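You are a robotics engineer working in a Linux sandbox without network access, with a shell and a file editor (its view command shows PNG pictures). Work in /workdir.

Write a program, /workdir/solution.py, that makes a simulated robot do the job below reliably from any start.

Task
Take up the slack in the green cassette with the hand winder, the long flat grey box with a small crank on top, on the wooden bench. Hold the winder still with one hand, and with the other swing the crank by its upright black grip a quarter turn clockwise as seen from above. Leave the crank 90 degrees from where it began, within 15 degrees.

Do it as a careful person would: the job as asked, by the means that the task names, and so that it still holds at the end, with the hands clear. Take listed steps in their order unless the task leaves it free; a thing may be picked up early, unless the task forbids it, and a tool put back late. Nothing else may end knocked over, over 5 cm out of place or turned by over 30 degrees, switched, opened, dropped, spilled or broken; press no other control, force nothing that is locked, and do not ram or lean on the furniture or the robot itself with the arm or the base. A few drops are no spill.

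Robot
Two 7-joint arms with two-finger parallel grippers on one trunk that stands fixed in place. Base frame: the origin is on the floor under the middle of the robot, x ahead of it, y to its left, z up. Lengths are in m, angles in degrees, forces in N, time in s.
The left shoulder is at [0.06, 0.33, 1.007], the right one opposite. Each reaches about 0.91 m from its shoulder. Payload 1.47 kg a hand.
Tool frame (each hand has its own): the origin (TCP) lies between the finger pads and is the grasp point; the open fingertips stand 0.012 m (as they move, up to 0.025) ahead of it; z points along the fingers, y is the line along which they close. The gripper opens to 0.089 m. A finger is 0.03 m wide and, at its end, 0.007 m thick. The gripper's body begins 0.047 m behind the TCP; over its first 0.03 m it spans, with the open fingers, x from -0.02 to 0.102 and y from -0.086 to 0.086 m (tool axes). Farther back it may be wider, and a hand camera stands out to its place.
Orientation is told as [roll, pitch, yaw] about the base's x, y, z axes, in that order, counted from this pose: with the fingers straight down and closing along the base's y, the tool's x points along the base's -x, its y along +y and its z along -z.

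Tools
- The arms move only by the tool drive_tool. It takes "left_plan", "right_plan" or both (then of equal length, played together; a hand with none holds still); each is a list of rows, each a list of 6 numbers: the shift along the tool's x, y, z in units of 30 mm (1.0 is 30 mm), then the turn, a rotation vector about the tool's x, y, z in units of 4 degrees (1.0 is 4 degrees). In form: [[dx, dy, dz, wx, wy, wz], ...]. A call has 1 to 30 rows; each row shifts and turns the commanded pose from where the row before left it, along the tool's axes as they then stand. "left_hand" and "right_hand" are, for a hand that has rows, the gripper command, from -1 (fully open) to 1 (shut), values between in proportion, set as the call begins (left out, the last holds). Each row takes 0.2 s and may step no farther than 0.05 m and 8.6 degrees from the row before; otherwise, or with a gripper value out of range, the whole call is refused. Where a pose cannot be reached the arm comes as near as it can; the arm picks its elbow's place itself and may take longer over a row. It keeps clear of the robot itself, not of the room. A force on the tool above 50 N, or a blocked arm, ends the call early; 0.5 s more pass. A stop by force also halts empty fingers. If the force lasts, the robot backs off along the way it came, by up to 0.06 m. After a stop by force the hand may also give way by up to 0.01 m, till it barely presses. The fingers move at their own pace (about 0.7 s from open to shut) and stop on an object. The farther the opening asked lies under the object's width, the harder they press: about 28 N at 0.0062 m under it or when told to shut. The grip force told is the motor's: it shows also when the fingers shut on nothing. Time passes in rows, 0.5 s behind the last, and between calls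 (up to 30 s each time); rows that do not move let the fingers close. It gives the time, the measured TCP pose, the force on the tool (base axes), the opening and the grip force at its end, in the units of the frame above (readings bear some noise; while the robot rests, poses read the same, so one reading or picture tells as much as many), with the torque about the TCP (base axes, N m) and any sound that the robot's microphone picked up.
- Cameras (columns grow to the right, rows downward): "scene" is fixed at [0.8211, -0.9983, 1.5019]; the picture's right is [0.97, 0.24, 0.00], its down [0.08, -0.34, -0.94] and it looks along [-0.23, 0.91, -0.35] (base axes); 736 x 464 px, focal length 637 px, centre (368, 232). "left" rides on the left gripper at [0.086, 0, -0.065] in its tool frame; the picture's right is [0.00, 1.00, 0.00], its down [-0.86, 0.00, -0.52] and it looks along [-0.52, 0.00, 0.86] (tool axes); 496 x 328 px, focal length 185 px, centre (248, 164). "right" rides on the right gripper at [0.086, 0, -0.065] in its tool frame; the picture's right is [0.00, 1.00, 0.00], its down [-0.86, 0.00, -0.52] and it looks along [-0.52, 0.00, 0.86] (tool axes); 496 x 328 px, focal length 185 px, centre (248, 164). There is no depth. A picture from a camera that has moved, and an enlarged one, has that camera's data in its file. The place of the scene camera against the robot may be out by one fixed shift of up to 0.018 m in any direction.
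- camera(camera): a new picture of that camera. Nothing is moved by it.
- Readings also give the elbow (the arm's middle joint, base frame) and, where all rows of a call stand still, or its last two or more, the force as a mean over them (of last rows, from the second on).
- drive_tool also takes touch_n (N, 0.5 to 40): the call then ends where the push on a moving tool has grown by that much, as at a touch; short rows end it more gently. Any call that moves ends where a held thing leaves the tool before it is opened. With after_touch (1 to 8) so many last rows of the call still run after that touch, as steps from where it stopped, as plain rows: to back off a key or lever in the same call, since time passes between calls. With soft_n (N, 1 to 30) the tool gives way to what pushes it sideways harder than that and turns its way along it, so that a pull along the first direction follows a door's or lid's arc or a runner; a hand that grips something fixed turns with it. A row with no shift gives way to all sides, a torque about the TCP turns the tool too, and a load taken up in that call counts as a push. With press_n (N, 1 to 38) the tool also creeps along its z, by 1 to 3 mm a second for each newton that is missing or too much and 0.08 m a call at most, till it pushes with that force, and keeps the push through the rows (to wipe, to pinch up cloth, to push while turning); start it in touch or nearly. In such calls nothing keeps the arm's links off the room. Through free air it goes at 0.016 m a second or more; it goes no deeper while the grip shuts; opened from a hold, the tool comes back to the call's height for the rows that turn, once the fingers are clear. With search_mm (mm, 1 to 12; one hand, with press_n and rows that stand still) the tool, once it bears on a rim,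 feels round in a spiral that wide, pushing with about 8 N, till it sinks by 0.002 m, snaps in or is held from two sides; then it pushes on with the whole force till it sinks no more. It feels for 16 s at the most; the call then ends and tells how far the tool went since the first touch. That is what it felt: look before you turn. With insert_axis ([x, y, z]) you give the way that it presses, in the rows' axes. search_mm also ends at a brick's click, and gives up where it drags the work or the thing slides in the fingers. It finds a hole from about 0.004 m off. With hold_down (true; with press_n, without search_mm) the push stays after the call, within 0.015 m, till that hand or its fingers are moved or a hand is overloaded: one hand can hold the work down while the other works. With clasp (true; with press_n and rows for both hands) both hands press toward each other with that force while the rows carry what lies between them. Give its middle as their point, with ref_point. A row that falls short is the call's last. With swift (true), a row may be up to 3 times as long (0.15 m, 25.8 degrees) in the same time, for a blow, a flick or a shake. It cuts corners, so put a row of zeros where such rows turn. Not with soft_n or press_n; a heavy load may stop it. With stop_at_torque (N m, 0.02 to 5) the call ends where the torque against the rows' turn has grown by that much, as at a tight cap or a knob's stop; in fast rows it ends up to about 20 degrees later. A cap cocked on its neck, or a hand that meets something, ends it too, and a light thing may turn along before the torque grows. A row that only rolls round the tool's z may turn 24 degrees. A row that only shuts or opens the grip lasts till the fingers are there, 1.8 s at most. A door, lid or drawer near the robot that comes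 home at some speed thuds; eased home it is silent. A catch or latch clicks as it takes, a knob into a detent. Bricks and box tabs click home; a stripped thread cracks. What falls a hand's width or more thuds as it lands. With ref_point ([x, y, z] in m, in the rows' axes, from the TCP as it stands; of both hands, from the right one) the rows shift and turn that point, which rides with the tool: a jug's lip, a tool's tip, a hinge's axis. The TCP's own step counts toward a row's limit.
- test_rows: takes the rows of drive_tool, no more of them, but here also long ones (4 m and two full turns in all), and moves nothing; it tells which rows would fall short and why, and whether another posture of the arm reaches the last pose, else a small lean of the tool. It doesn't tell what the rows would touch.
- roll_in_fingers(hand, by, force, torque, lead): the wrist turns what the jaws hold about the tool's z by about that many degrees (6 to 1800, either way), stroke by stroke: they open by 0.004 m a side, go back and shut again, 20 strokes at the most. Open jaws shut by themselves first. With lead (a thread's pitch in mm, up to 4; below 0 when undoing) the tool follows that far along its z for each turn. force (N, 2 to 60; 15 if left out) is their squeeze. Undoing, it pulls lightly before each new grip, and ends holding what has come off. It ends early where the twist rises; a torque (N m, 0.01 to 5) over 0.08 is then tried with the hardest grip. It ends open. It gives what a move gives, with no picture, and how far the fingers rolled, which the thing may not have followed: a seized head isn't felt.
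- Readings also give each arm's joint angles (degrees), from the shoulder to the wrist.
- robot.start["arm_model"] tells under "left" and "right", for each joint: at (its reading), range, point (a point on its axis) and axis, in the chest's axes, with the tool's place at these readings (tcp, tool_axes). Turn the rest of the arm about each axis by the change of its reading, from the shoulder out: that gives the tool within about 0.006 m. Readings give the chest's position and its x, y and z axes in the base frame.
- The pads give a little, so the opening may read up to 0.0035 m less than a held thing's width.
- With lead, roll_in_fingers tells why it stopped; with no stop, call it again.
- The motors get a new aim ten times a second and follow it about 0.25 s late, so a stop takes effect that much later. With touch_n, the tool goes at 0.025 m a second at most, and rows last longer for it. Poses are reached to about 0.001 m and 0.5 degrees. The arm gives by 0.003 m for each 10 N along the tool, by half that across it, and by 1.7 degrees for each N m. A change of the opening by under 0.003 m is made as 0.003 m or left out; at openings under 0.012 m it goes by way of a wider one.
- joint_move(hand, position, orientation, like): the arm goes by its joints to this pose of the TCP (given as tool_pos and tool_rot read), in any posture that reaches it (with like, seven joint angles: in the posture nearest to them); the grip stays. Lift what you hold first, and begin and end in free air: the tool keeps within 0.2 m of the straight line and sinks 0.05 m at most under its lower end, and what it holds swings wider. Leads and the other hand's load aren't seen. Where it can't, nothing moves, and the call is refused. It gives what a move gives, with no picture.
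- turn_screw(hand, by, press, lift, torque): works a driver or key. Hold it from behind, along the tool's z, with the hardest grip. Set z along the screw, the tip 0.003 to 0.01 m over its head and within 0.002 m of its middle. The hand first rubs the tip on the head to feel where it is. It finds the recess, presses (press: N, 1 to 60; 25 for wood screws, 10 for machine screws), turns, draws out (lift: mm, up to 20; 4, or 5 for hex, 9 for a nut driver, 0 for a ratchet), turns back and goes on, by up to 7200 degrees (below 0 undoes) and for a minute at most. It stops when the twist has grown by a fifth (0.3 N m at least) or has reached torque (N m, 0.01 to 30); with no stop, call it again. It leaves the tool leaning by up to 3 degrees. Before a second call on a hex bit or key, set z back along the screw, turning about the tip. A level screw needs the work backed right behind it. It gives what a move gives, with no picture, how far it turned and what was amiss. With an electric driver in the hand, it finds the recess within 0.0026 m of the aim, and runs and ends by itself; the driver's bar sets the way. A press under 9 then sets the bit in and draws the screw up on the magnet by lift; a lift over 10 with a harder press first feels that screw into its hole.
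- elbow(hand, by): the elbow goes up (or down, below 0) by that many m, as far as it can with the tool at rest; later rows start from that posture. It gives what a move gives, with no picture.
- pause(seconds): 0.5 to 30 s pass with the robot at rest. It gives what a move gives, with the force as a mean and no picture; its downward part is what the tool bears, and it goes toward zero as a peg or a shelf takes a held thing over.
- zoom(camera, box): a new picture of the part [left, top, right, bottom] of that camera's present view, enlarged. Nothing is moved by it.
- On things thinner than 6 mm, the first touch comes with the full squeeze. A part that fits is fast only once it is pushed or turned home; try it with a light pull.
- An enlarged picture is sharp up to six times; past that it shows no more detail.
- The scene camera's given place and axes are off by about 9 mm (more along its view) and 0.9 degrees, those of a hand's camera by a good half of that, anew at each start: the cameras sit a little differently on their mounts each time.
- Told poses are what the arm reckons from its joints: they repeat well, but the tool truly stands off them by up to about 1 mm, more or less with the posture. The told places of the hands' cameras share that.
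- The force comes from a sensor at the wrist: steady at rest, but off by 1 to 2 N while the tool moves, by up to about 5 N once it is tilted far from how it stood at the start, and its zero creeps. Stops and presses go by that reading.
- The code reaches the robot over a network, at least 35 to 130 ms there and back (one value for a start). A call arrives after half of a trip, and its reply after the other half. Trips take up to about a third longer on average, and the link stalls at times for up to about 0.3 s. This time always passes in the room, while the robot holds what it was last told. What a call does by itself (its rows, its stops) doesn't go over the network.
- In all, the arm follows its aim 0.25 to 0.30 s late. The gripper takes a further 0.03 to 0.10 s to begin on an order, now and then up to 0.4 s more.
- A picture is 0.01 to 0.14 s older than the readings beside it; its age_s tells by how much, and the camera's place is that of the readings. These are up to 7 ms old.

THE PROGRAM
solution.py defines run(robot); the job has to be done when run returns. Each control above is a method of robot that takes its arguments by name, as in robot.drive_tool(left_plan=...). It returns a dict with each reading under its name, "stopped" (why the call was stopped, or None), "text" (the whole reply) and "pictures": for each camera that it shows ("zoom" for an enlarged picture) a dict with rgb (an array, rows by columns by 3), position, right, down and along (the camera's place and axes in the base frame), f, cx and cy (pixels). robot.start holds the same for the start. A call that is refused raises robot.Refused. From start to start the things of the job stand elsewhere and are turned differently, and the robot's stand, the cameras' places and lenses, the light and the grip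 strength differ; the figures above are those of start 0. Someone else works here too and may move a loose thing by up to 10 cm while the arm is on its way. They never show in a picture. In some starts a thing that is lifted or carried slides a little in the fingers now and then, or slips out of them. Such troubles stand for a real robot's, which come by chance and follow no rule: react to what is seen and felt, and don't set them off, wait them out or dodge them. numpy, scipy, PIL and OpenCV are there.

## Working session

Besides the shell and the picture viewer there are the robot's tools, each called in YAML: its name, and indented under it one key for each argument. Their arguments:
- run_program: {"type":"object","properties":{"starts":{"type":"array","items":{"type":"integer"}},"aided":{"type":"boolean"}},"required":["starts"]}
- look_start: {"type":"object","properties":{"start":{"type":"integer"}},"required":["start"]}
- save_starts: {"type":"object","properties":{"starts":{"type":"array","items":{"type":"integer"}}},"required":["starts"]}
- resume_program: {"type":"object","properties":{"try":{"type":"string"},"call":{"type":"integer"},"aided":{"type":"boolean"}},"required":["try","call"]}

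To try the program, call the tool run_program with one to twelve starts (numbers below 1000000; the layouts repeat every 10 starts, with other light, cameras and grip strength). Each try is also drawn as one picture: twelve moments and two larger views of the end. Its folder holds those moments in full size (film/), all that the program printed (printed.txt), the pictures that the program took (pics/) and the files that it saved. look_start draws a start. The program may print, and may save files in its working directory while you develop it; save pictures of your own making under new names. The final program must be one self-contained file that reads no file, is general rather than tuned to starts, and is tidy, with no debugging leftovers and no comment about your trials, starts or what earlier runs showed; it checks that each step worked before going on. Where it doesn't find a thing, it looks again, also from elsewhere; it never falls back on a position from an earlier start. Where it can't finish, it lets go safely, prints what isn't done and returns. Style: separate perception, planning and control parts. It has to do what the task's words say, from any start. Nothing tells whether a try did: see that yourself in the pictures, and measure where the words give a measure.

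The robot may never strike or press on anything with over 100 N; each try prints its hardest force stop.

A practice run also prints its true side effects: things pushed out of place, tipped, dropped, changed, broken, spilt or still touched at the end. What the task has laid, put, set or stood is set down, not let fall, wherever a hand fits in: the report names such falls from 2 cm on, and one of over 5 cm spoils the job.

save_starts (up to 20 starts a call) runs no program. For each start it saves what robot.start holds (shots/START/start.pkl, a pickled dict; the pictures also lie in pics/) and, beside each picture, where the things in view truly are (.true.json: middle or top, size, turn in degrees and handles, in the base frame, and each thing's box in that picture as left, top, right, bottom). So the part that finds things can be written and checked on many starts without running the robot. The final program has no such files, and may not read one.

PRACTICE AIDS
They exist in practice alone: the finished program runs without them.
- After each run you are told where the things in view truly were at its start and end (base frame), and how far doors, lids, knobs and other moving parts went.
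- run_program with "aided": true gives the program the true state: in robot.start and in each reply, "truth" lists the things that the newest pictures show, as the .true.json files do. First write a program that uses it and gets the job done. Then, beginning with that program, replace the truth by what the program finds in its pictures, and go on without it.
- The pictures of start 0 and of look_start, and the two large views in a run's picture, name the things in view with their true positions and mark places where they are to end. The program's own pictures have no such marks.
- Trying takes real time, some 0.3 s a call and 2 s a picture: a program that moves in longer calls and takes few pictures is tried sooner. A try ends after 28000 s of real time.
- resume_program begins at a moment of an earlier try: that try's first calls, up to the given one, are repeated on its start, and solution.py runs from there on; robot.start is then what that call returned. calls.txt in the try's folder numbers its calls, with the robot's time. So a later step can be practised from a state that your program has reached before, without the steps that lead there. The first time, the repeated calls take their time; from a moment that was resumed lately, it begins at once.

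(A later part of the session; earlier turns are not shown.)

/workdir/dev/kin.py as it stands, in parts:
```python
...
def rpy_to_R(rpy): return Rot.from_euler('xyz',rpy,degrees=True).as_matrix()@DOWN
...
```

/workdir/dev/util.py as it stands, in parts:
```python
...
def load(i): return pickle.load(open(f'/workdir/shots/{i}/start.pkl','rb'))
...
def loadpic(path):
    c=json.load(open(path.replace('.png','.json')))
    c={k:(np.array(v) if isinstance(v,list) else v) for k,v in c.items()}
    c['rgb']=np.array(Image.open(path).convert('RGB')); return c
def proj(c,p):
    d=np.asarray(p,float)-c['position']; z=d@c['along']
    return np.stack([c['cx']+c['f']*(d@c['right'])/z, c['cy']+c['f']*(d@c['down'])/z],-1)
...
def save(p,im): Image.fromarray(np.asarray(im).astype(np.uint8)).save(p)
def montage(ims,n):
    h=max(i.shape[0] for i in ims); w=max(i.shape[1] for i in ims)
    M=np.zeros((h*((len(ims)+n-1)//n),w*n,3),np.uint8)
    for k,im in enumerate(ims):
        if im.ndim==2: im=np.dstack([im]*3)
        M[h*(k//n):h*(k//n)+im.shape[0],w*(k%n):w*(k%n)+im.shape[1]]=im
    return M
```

View /tmp/a.png

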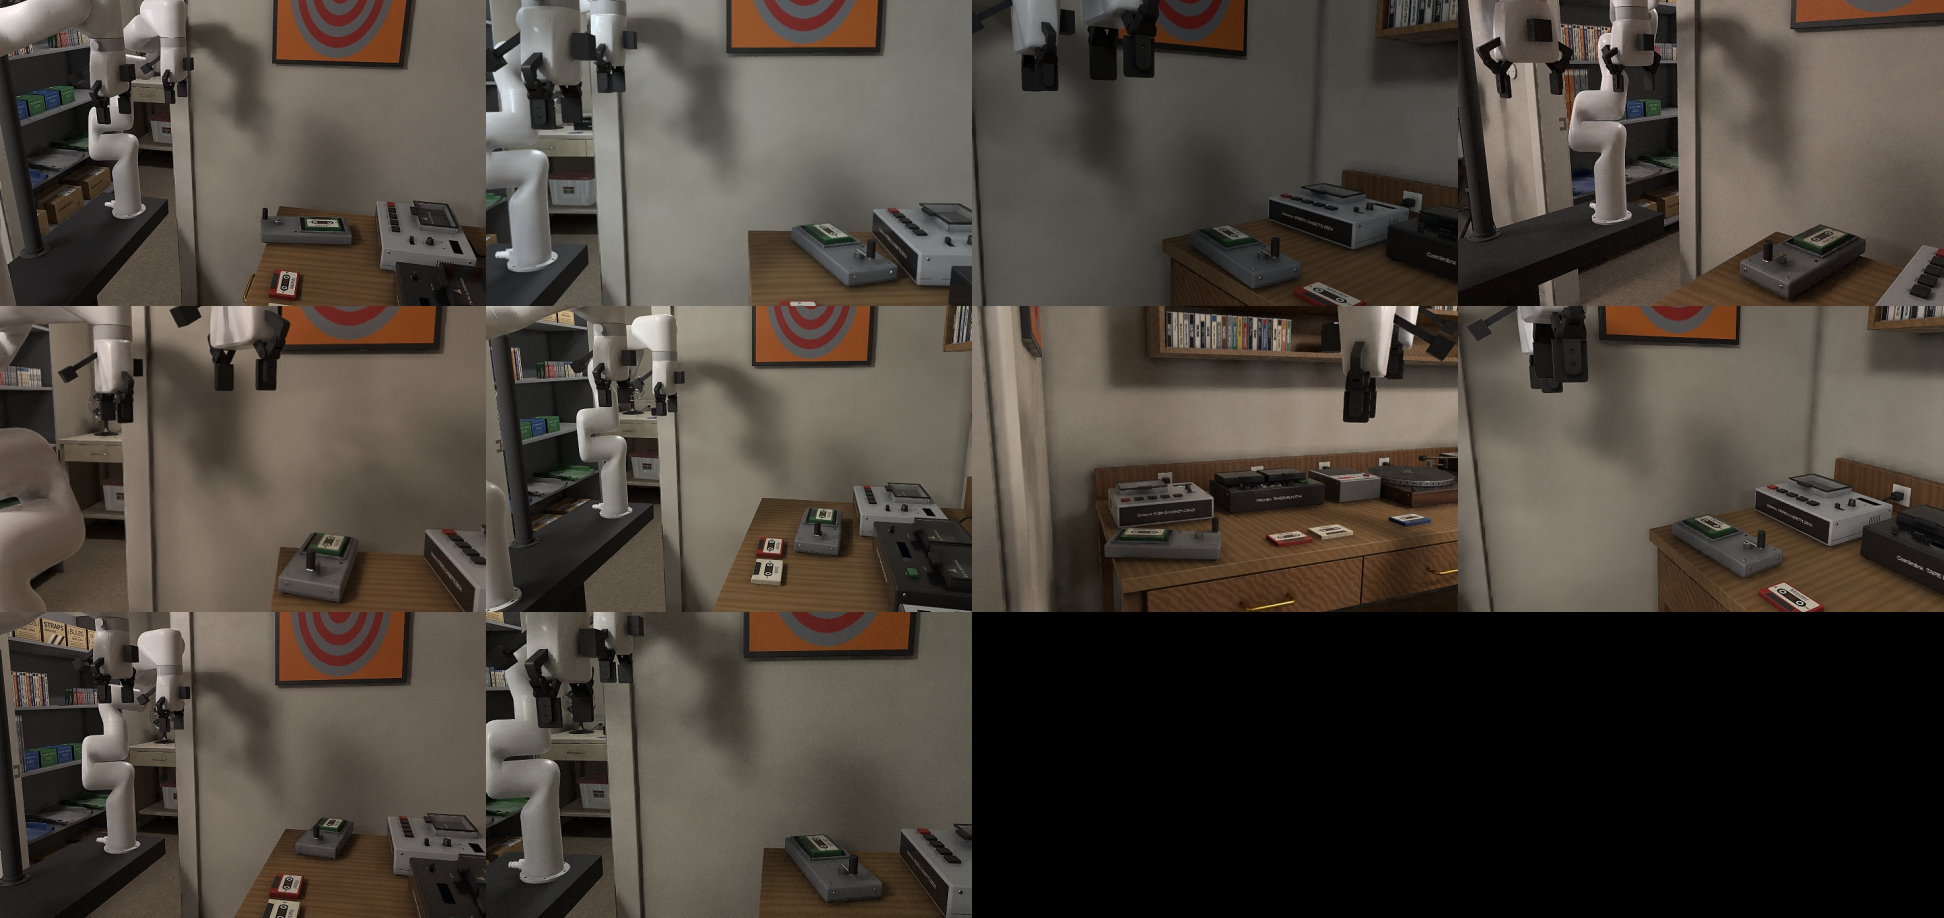

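View /tmp/b.png

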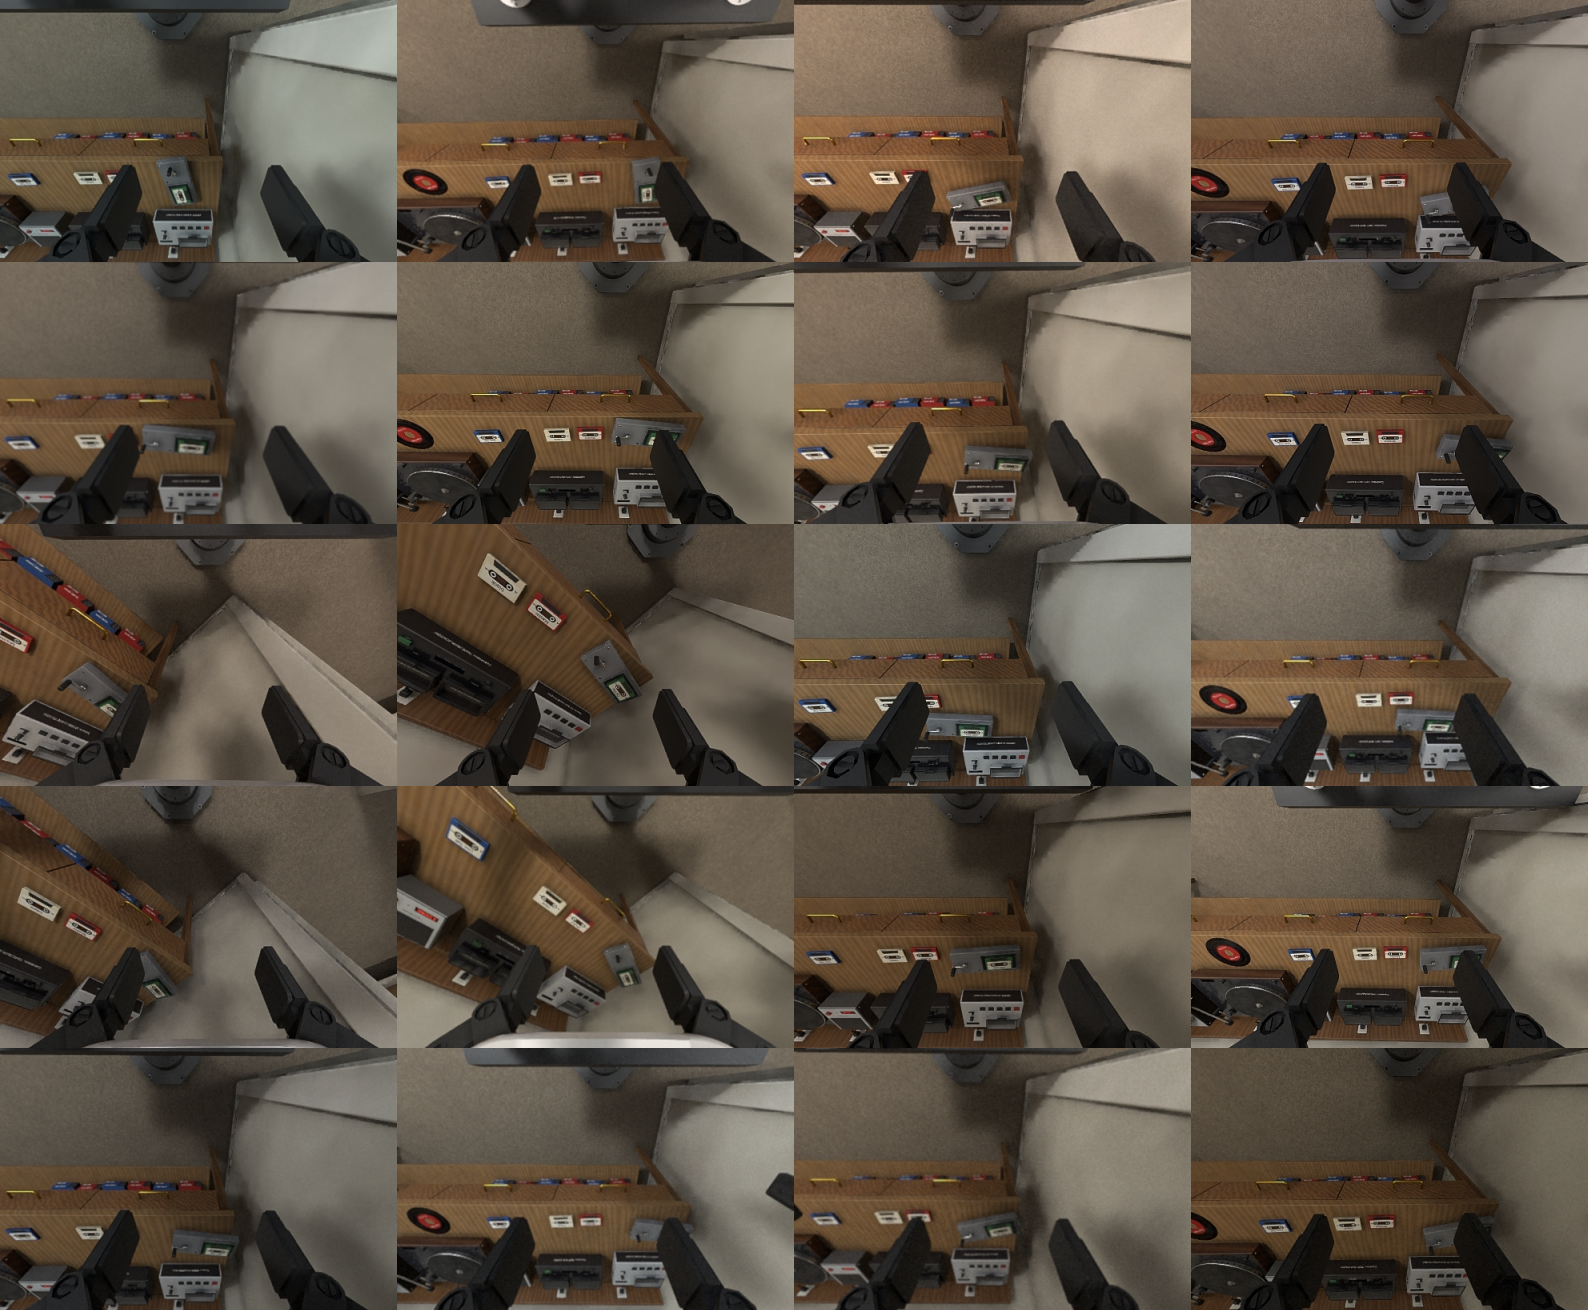

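```bash
cd /workdir; ls runs/*/pics/*.png | grep -v 000_ ; cat > /tmp/m.py <<'E'
import sys,glob; sys.path.insert(0,'/workdir/dev')
from util import *
ims=[cv2.resize(loadpic(f'runs/008_start9/pics/{n}.png')['rgb'],None,fx=1.3,fy=1.3,interpolation=cv2.INTER_CUBIC) for n in ['005_left','007_left','011_left','012_right','014_right','017_right','023_right','038_right','041_right']]
save('/tmp/a.png',np.clip(montage(ims,3)*1.4,0,255))
fs=sorted(glob.glob('runs/012_start4/pics/*.png'))
ims=[loadpic(f)['rgb'] for f in fs if '000_' not in f]; print([i.shape for i in ims])
save('/tmp/b.png',255*(montage(ims,3)/255)**0.6)
E
python /tmp/m.py
```

```text
runs/003_start3/pics/001_zoom.png
runs/003_start3/pics/002_zoom.png
runs/003_start3/pics/003_zoom.png
runs/003_start3/pics/004_zoom.png
runs/004_start12/pics/002_right.png
runs/004_start12/pics/003_zoom.png
runs/004_start12/pics/014_right.png
runs/004_start12/pics/015_zoom.png
runs/004_start12/pics/016_right.png
runs/004_start12/pics/017_zoom.png
runs/004_start12/pics/018_right.png
runs/004_start12/pics/019_zoom.png
runs/004_start12/pics/020_scene.png
runs/004_start12/pics/021_zoom.png
runs/004_start12/pics/023_right.png
runs/004_start12/pics/024_zoom.png
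runs/004_start12/pics/025_scene.png
runs/004_start12/pics/026_zoom.png
runs/004_start12/pics/028_scene.png
runs/004_start12/pics/029_zoom.png
runs/004_start12/pics/030_right.png
runs/004_start12/pics/031_zoom.png
runs/005_start9/pics/005_left.png
runs/005_start9/pics/006_zoom.png
runs/005_start9/pics/010_scene.png
runs/005_start9/pics/011_zoom.png
runs/005_start9/pics/013_right.png
runs/005_start9/pics/014_zoom.png
runs/005_start9/pics/016_right.png
runs/005_start9/pics/017_zoom.png
runs/005_start9/pics/020_right.png
runs/005_start9/pics/021_zoom.png
runs/005_start9/pics/033_scene.png
runs/005_start9/pics/034_zoom.png
runs/005_start9/pics/038_right.png
runs/005_start9/pics/039_zoom.png
runs/006_start5/pics/004_scene.png
runs/006_start5/pics/005_zoom.png
runs/006_start5/pics/007_scene.png
runs/006_start5/pics/008_zoom.png
runs/006_start5/pics/010_scene.png
runs/006_start5/pics/011_zoom.png
runs/006_start5/pics/013_scene.png
runs/006_start5/pics/014_zoom.png
runs/006_start5/pics/016_scene.png
runs/006_start5/pics/017_zoom.png
runs/006_start5/pics/019_scene.png
runs/006_start5/pics/020_zoom.png
runs/006_start5/pics/022_scene.png
runs/006_start5/pics/023_zoom.png
runs/007_start9/pics/007_left.png
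runs/007_start9/pics/008_zoom.png
runs/007_start9/pics/011_left.png
runs/007_start9/pics/012_zoom.png
runs/007_start9/pics/015_right.png
runs/007_start9/pics/016_zoom.png
runs/007_start9/pics/018_right.png
runs/007_start9/pics/019_zoom.png
runs/007_start9/pics/022_right.png
runs/007_start9/pics/023_zoom.png
runs/007_start9/pics/035_scene.png
runs/007_start9/pics/036_zoom.png
runs/007_start9/pics/041_right.png
runs/007_start9/pics/042_zoom.png
runs/008_start9/pics/005_left.png
runs/008_start9/pics/007_left.png
runs/008_start9/pics/011_left.png
runs/008_start9/pics/012_right.png
runs/008_start9/pics/014_right.png
runs/008_start9/pics/017_right.png
runs/008_start9/pics/023_right.png
runs/008_start9/pics/030_right.png
runs/008_start9/pics/038_right.png
runs/008_start9/pics/041_right.png
runs/008_start9/pics/043_left.png
runs/012_start4/pics/001_zoom.png
runs/012_start4/pics/002_zoom.png
runs/012_start4/pics/004_left.png
runs/012_start4/pics/005_zoom.png
runs/012_start4/pics/007_left.png
runs/012_start4/pics/008_zoom.png
[(328, 496, 3), (328, 496, 3), (328, 496, 3), (328, 496, 3), (328, 496, 3), (328, 496, 3)]
```

View /tmp/a.png

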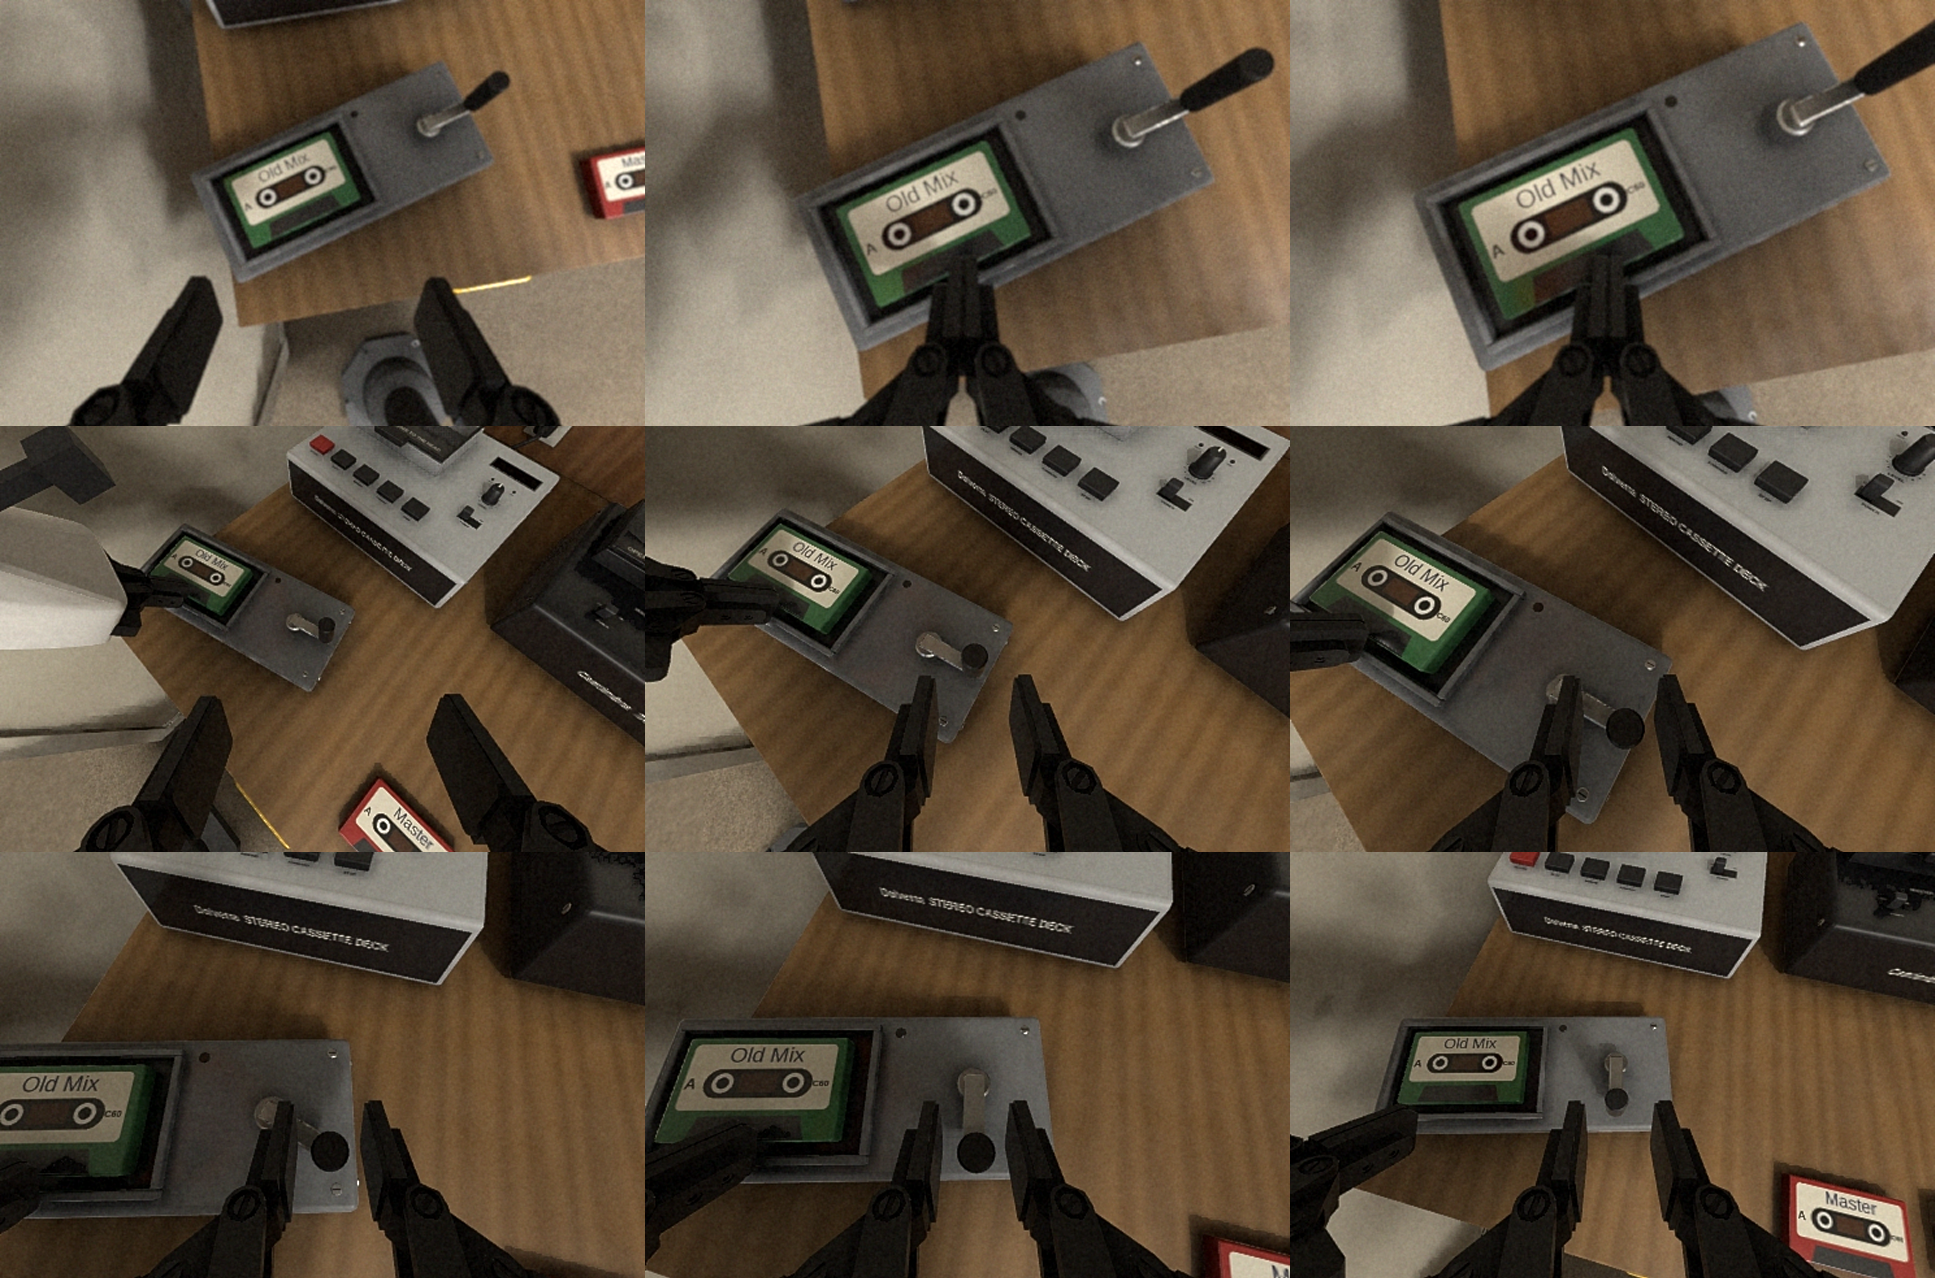

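View /tmp/b.png

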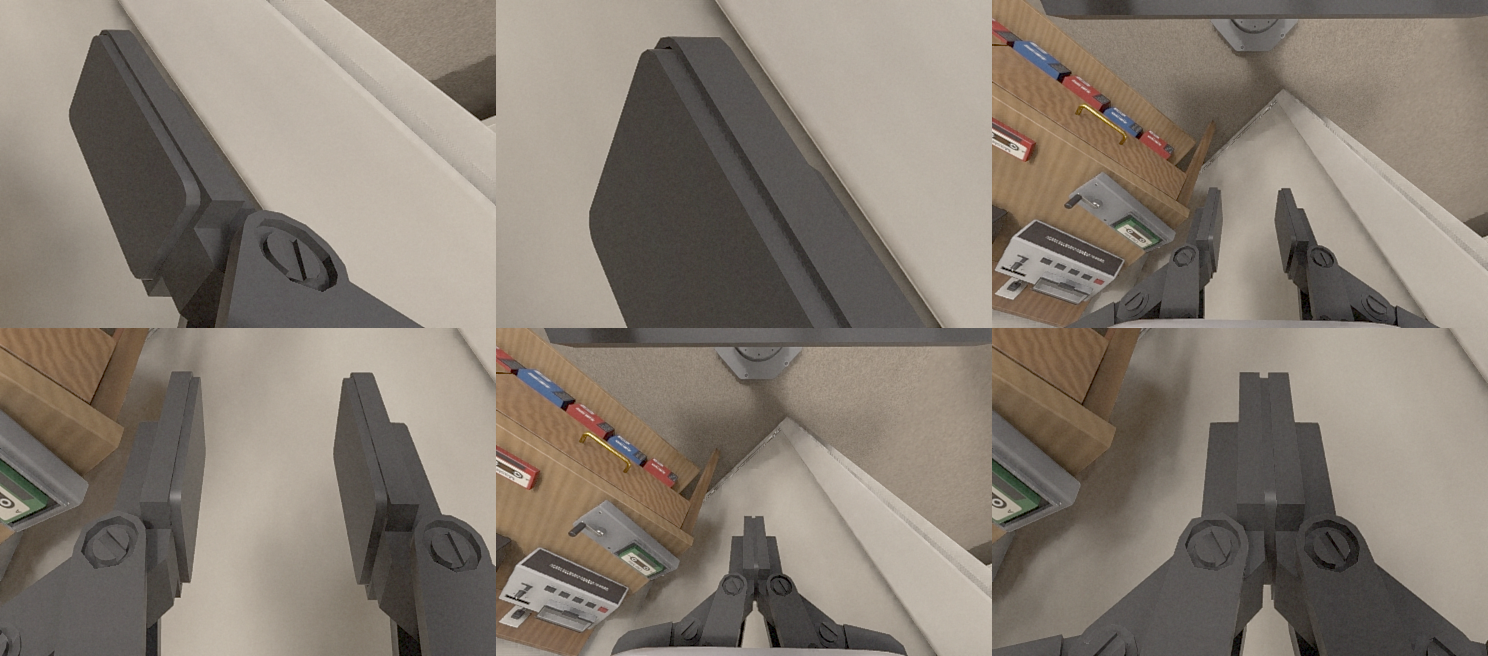

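```bash
cd /workdir; cat > dev/cal.py <<'E'
import sys; sys.path.insert(0,'/workdir/dev')
from util import *
from kin import *
from scipy import ndimage
from scipy.optimize import least_squares
np.set_printoptions(precision=2,suppress=True,linewidth=170)
def toolcam(s,h):
    c=dict(s['pictures'][h]); R=rpy_to_R(s[h+'_tool_rot']); p=np.array(s[h+'_tool_pos'])
    c['position']=R.T@(c['position']-p)
    for k in ('right','down','along'): c[k]=R.T@c[k]
    return c
if __name__=='__main__':
    for i in (0,1,2,13): 
        s=load(i); c=toolcam(s,'left'); print(c['position']*1000,c['right']*100,c['along']*100,c['f'],c['cx'],c['cy'],s['left_finger_gap'],c.keys())
    A=[]
    for i in range(80):
        s=load(i)
        for h in ('left','right'): A.append(np.log(s['pictures'][h]['rgb'].mean(2)+8))
    A=np.array(A); m=np.median(A,0); m=(m-m.min())/(m.max()-m.min())*255
    im=np.dstack([cv2.resize(m,None,fx=3,fy=3,interpolation=cv2.INTER_CUBIC)]*3).clip(0,255).astype(np.uint8)
    for sg in (1,-1):
        g=0.0444
        P=np.array([(-0.015,g,-0.02),(-0.015,g,0.012),(0.015,g,0.012),(0.015,g+0.007,0.012),(0.015,g+0.007,-0.01)])*[1,sg,1]
        cv2.polylines(im,[np.int32(proj(c,P)*3*16)],False,(255,0,0),1,cv2.LINE_AA,4)
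    save('/tmp/a.png',im[500:])
E
python dev/cal.py
```

```text
[ 85.9   0.2 -64.4] [ -0.07 100.    -0.05] [-51.71   0.01  85.59] 185.4 248.0 164.0 0.0888 dict_keys(['position', 'right', 'down', 'along', 'f', 'cx', 'cy', 'age_s', 'rgb'])
[ 86.39  -0.2  -64.35] [  0.19 100.    -0.18] [-51.68   0.25  85.61] 185.4 248.0 164.0 0.0887 dict_keys(['position', 'right', 'down', 'along', 'f', 'cx', 'cy', 'age_s', 'rgb'])
[ 85.9  -0.5 -64.5] [ -0.17 100.    -0.17] [-51.88   0.05  85.49] 185.4 248.0 164.0 0.0888 dict_keys(['position', 'right', 'down', 'along', 'f', 'cx', 'cy', 'age_s', 'rgb'])
[ 86.5   0.5 -64.5] [ -0.1  100.     0.02] [-51.67  -0.06  85.61] 185.4 248.0 164.0 0.0889 dict_keys(['position', 'right', 'down', 'along', 'f', 'cx', 'cy', 'age_s', 'rgb'])
```

View /tmp/a.png

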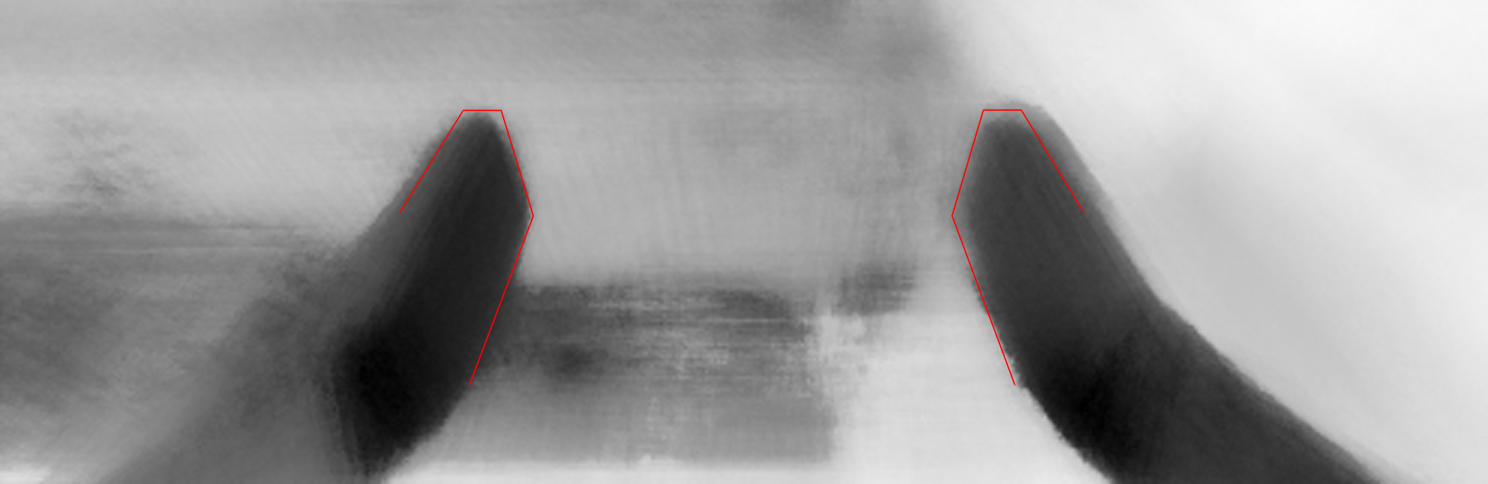

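```bash
cd /workdir; cat > dev/per.py <<'E'
import cv2
import numpy as np
from scipy import ndimage
from scipy.spatial.transform import Rotation

BRIGHT, WARM, GREEN = np.eye(3)

def spin(angle):
    return Rotation.from_euler('z', angle, degrees=True).as_matrix()

def block(xs, ys, zs):
    return np.array([(x, y, z) for x in xs for y in ys for z in zs], float)

def post(x, y, radius, zs):
    turn = np.linspace(0, 2 * np.pi, 16, endpoint=False)
    return np.array([(x + radius * np.cos(t), y + radius * np.sin(t), z) for t in turn for z in zs])

class View:
    def __init__(self, picture, shift=0.0):
        self.eye = np.asarray(picture['position'], float) + shift
        self.axes = np.array([picture[k] for k in ('right', 'down', 'along')], float)
        self.focal = picture['f']
        self.centre = np.array([picture['cx'], picture['cy']]) - 0.5
        rgb = cv2.GaussianBlur(np.asarray(picture['rgb'], np.float32), (0, 0), 0.7)
        red, green, blue = cv2.split(rgb)
        grey = rgb.mean(2)
        level = grey + 0.15 * grey.mean()
        self.grey = grey
        self.colour = np.dstack([grey / grey.mean(), (red - blue) / level, (2 * green - red - blue) / level])
        self.size = np.array(grey.shape[::-1])
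        self.covers = []

    def project(self, points):
        local = (points - self.eye) @ self.axes.T
        return self.centre + self.focal * local[..., :2] / np.maximum(local[..., 2:], 0.01)

    def sample(self, pixels):
        return cv2.remap(self.colour, pixels.astype(np.float32), None, cv2.INTER_CUBIC, borderMode=cv2.BORDER_REPLICATE)

    def hull(self, corners):
        return cv2.convexHull(self.project(corners).astype(np.float32), returnPoints=False)[:, 0]

    def paint(self, mask, corners):
        cv2.fillConvexPoly(mask, np.int32(np.round(self.project(corners)[self.hull(corners)])), 1)

def trace(view, shapes):
    """visible silhouette samples"""
    hidden = np.zeros(view.size[::-1], np.uint8)
    for corners in view.covers:
        view.paint(hidden, corners)
    first = np.cumsum([0] + [len(c) for c, _ in shapes])
    out = []
    for index in reversed(range(len(shapes))):
        corners, contrast = shapes[index]
        if contrast is not None:
            ring = view.hull(corners)
            ring = np.r_[ring, ring[0]]
            pixels = view.project(corners)
            run = np.r_[0, np.cumsum(np.linalg.norm(np.diff(pixels[ring], axis=0), axis=1))]
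            at = np.interp(np.arange(1, run[-1], 2.0), run, np.arange(len(ring)))
            a, b, t = ring[at.astype(int)], ring[at.astype(int) + 1], at % 1
            spot = np.round(pixels[a] + (pixels[b] - pixels[a]) * t[:, None]).astype(int)
            seen = ((spot > 2) & (spot < view.size - 3)).all(1)
            seen[seen] = cv2.dilate(hidden, None)[spot[seen, 1], spot[seen, 0]] == 0
            out.append(np.c_[a + first[index], b + first[index], t, np.full(len(t), index), np.tile(contrast, (len(t), 1))][seen])
        view.paint(hidden, corners)
    out = np.concatenate(out)
    return out[:, 0].astype(int), out[:, 1].astype(int), out[:, 2:3], out[:, 3].astype(int), out[:, 4:]

def fit_outline(view, model, guess, spread, passes=(1.0, 0.3, 0.12), debug=None):
    guess, spread = np.array(guess, float), np.array(spread, float)
    random = np.random.default_rng(0)
    best = np.zeros(len(guess))
    def pixels(state):
        return view.project(np.concatenate([c for c, _ in model(guess + state * spread)]))
    for scale in passes:
        shapes = model(guess + best * spread)
        a, b, t, owner, contrast = trace(view, shapes)
        if len(a) < 10:
            return guess, np.zeros(len(shapes)), np.zeros(len(shapes))
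        now = pixels(best)
        along = now[b] - now[a]
        normal = along[:, ::-1] * [1, -1] / np.linalg.norm(along, axis=1, keepdims=True)
        moved = np.array([(pixels(best + step) - now) / 0.01 for step in 0.01 * np.eye(len(best))])
        gain = ((moved[:, a] * (1 - t) + moved[:, b] * t) * normal).sum(2)
        sway = scale * np.linalg.norm(gain, axis=0)
        reach = int(4 * (3 * sway.max() + 3))
        offsets = np.arange(-reach - 4, reach + 5) / 4
        line = view.sample((now[a] + along * t)[:, None] + offsets[:, None] * normal[:, None])
        line = (line * contrast[:, None]).sum(2)
        step = line[:, :-8] - line[:, 8:]
        profile = step / (1 + np.abs(step))
        rows = np.arange(len(a))
        def strength(table, shifts):
            at = np.clip(reach + 4 * shifts @ gain, 0, 2 * reach - 1e-3)
            low = at.astype(int)
            return table[rows, low] + (table[rows, low + 1] - table[rows, low]) * (at - low)
        mean, cov = np.zeros(len(best)), np.eye(len(best)) * scale ** 2
        for _ in range(12):
            blur = 0.25 * np.sqrt(np.mean(gain * (cov @ gain)) * len(best))
            table = ndimage.gaussian_filter1d(profile, 4 * blur + 0.5, axis=1)
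            shifts = random.multivariate_normal(mean, cov, 400)
            score = strength(table, shifts).sum(1) - ((best + shifts) ** 2).sum(1)
            elite = shifts[np.argsort(-score)[:30]]
            mean, cov = elite.mean(0), 0.25 * cov + np.atleast_2d(np.cov(elite.T))
        best = best + mean
    count = np.bincount(owner, minlength=len(shapes))
    if debug is not None:
        debug.update(px=now[a] + along * t + normal * (mean @ gain)[:, None], s=strength(profile, mean), owner=owner,
                     res=np.array([(np.argmax(profile[m, max(0,k-8):k + 9]) - 8) / 4 for m, k in enumerate(np.round(reach + 4 * mean @ gain).astype(int))]), normal=normal, a=a, b=b)
    return guess + best * spread, np.bincount(owner, strength(profile, mean), len(shapes)) / np.maximum(count, 1), count

def finger_reach(gap):
    return 0.0245 - 0.0125 * (gap / 0.089) ** 3

def finger_shapes(gap):
    h, tip = gap / 2, finger_reach(gap)
    pad = np.r_[block((-0.015, 0.015), [h], (tip - 0.04, tip - 0.003)), block((-0.013, 0.013), [h], [tip - 0.001]),
                block((-0.015, 0.015), (h + 0.002, h + 0.007), (tip - 0.04, tip))]
    link = np.r_[block((-0.018, 0.018), (h - 0.002, h + 0.025), (tip - 0.055, tip - 0.036)), block([0.016], (h, h + 0.014), [tip - 0.02])]
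    return [(c * [1, s, 1], k) for c, k in ((pad, -4 * BRIGHT), (link, None)) for s in (1, -1)]
E
cat > dev/t_cal.py <<'E'
from cal import *
from per import *
import time
O=[];A=[];Q=[];res={}
t0=time.time()
for i in range(80):
    s=load(i)
    for h in ('left','right'):
        c=toolcam(s,h); v=View(c); sh=finger_shapes(s[h+'_finger_gap']); d={}
        p,q,n=fit_outline(v,lambda o:[(k-o,w) for k,w in sh],[0,0,0],[0.004]*3,debug=d)
        O.append(p*1000); Q.append(q[:2])
        for a,b,r,st in zip(d['a'],d['b'],d['res'],d['s']):
            if st>0.2: res.setdefault((a,b),[]).append(r)
        if i<12:
            im=cv2.resize(c['rgb'],None,fx=2,fy=2,interpolation=cv2.INTER_CUBIC); im=(255*(im/255)**0.6).astype(np.uint8)
            for u in d['px']: im[int(u[1]*2+1),int(u[0]*2+1)]=(255,0,0)
            A.append(im[370:620,240:750])
O=np.array(O);Q=np.array(Q); print((time.time()-t0)/160, O.mean(0),O.std(0),np.abs(O).max(0),Q.min(0),Q.mean(0),n)
print(np.sort(np.linalg.norm(O,axis=1))[::8])
allc=np.concatenate([k for k,_ in sh])
for k in sorted(res): print(allc[k[0]]*1000,allc[k[1]]*1000,len(res[k]),round(np.mean(res[k]),2),round(np.std(res[k]),2))
save('/tmp/a.png',montage(A,4))
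E
cd dev; python t_cal.py
```

```text
0.04782285988330841 [-0.76  0.14  0.55] [3.61 3.35 4.85] [12.56 10.89 12.23] [0.2  0.04] [0.58 0.48] [58 59  0  0]
[ 1.3   2.28  2.82  3.12  3.66  3.92  4.5   4.77  5.2   5.49  6.06  6.72  7.13  7.46  7.86  8.25  8.81  9.49 10.22 11.32]
[-15.    44.35 -27.87] [-15.    44.35   9.13] 3817 -0.03 0.46
[-15.    44.35   9.13] [-13.    44.35  11.13] 361 0.19 0.31
[-13.    44.35  11.13] [13.   44.35 11.13] 2385 0.55 0.47
[13.   44.35 11.13] [15.   46.35 12.13] 414 -0.47 0.71
[15.   46.35 12.13] [15.   51.35 12.13] 619 -1.04 0.57
[15.   51.35 12.13] [ 15.    51.35 -27.87] 2410 0.32 0.56
[-15.   -44.35   9.13] [-15.   -44.35 -27.87] 2894 -0.07 0.47
[-13.   -44.35  11.13] [-15.   -44.35   9.13] 339 0.16 0.3
[ 13.   -44.35  11.13] [-13.   -44.35  11.13] 2363 0.55 0.5
[ 15.   -46.35  12.13] [ 13.   -44.35  11.13] 386 -0.38 0.73
[ 15.   -51.35 -27.87] [ 15.   -51.35  12.13] 2276 0.31 0.55
[ 15.   -51.35  12.13] [ 15.   -46.35  12.13] 624 -1.03 0.54
```

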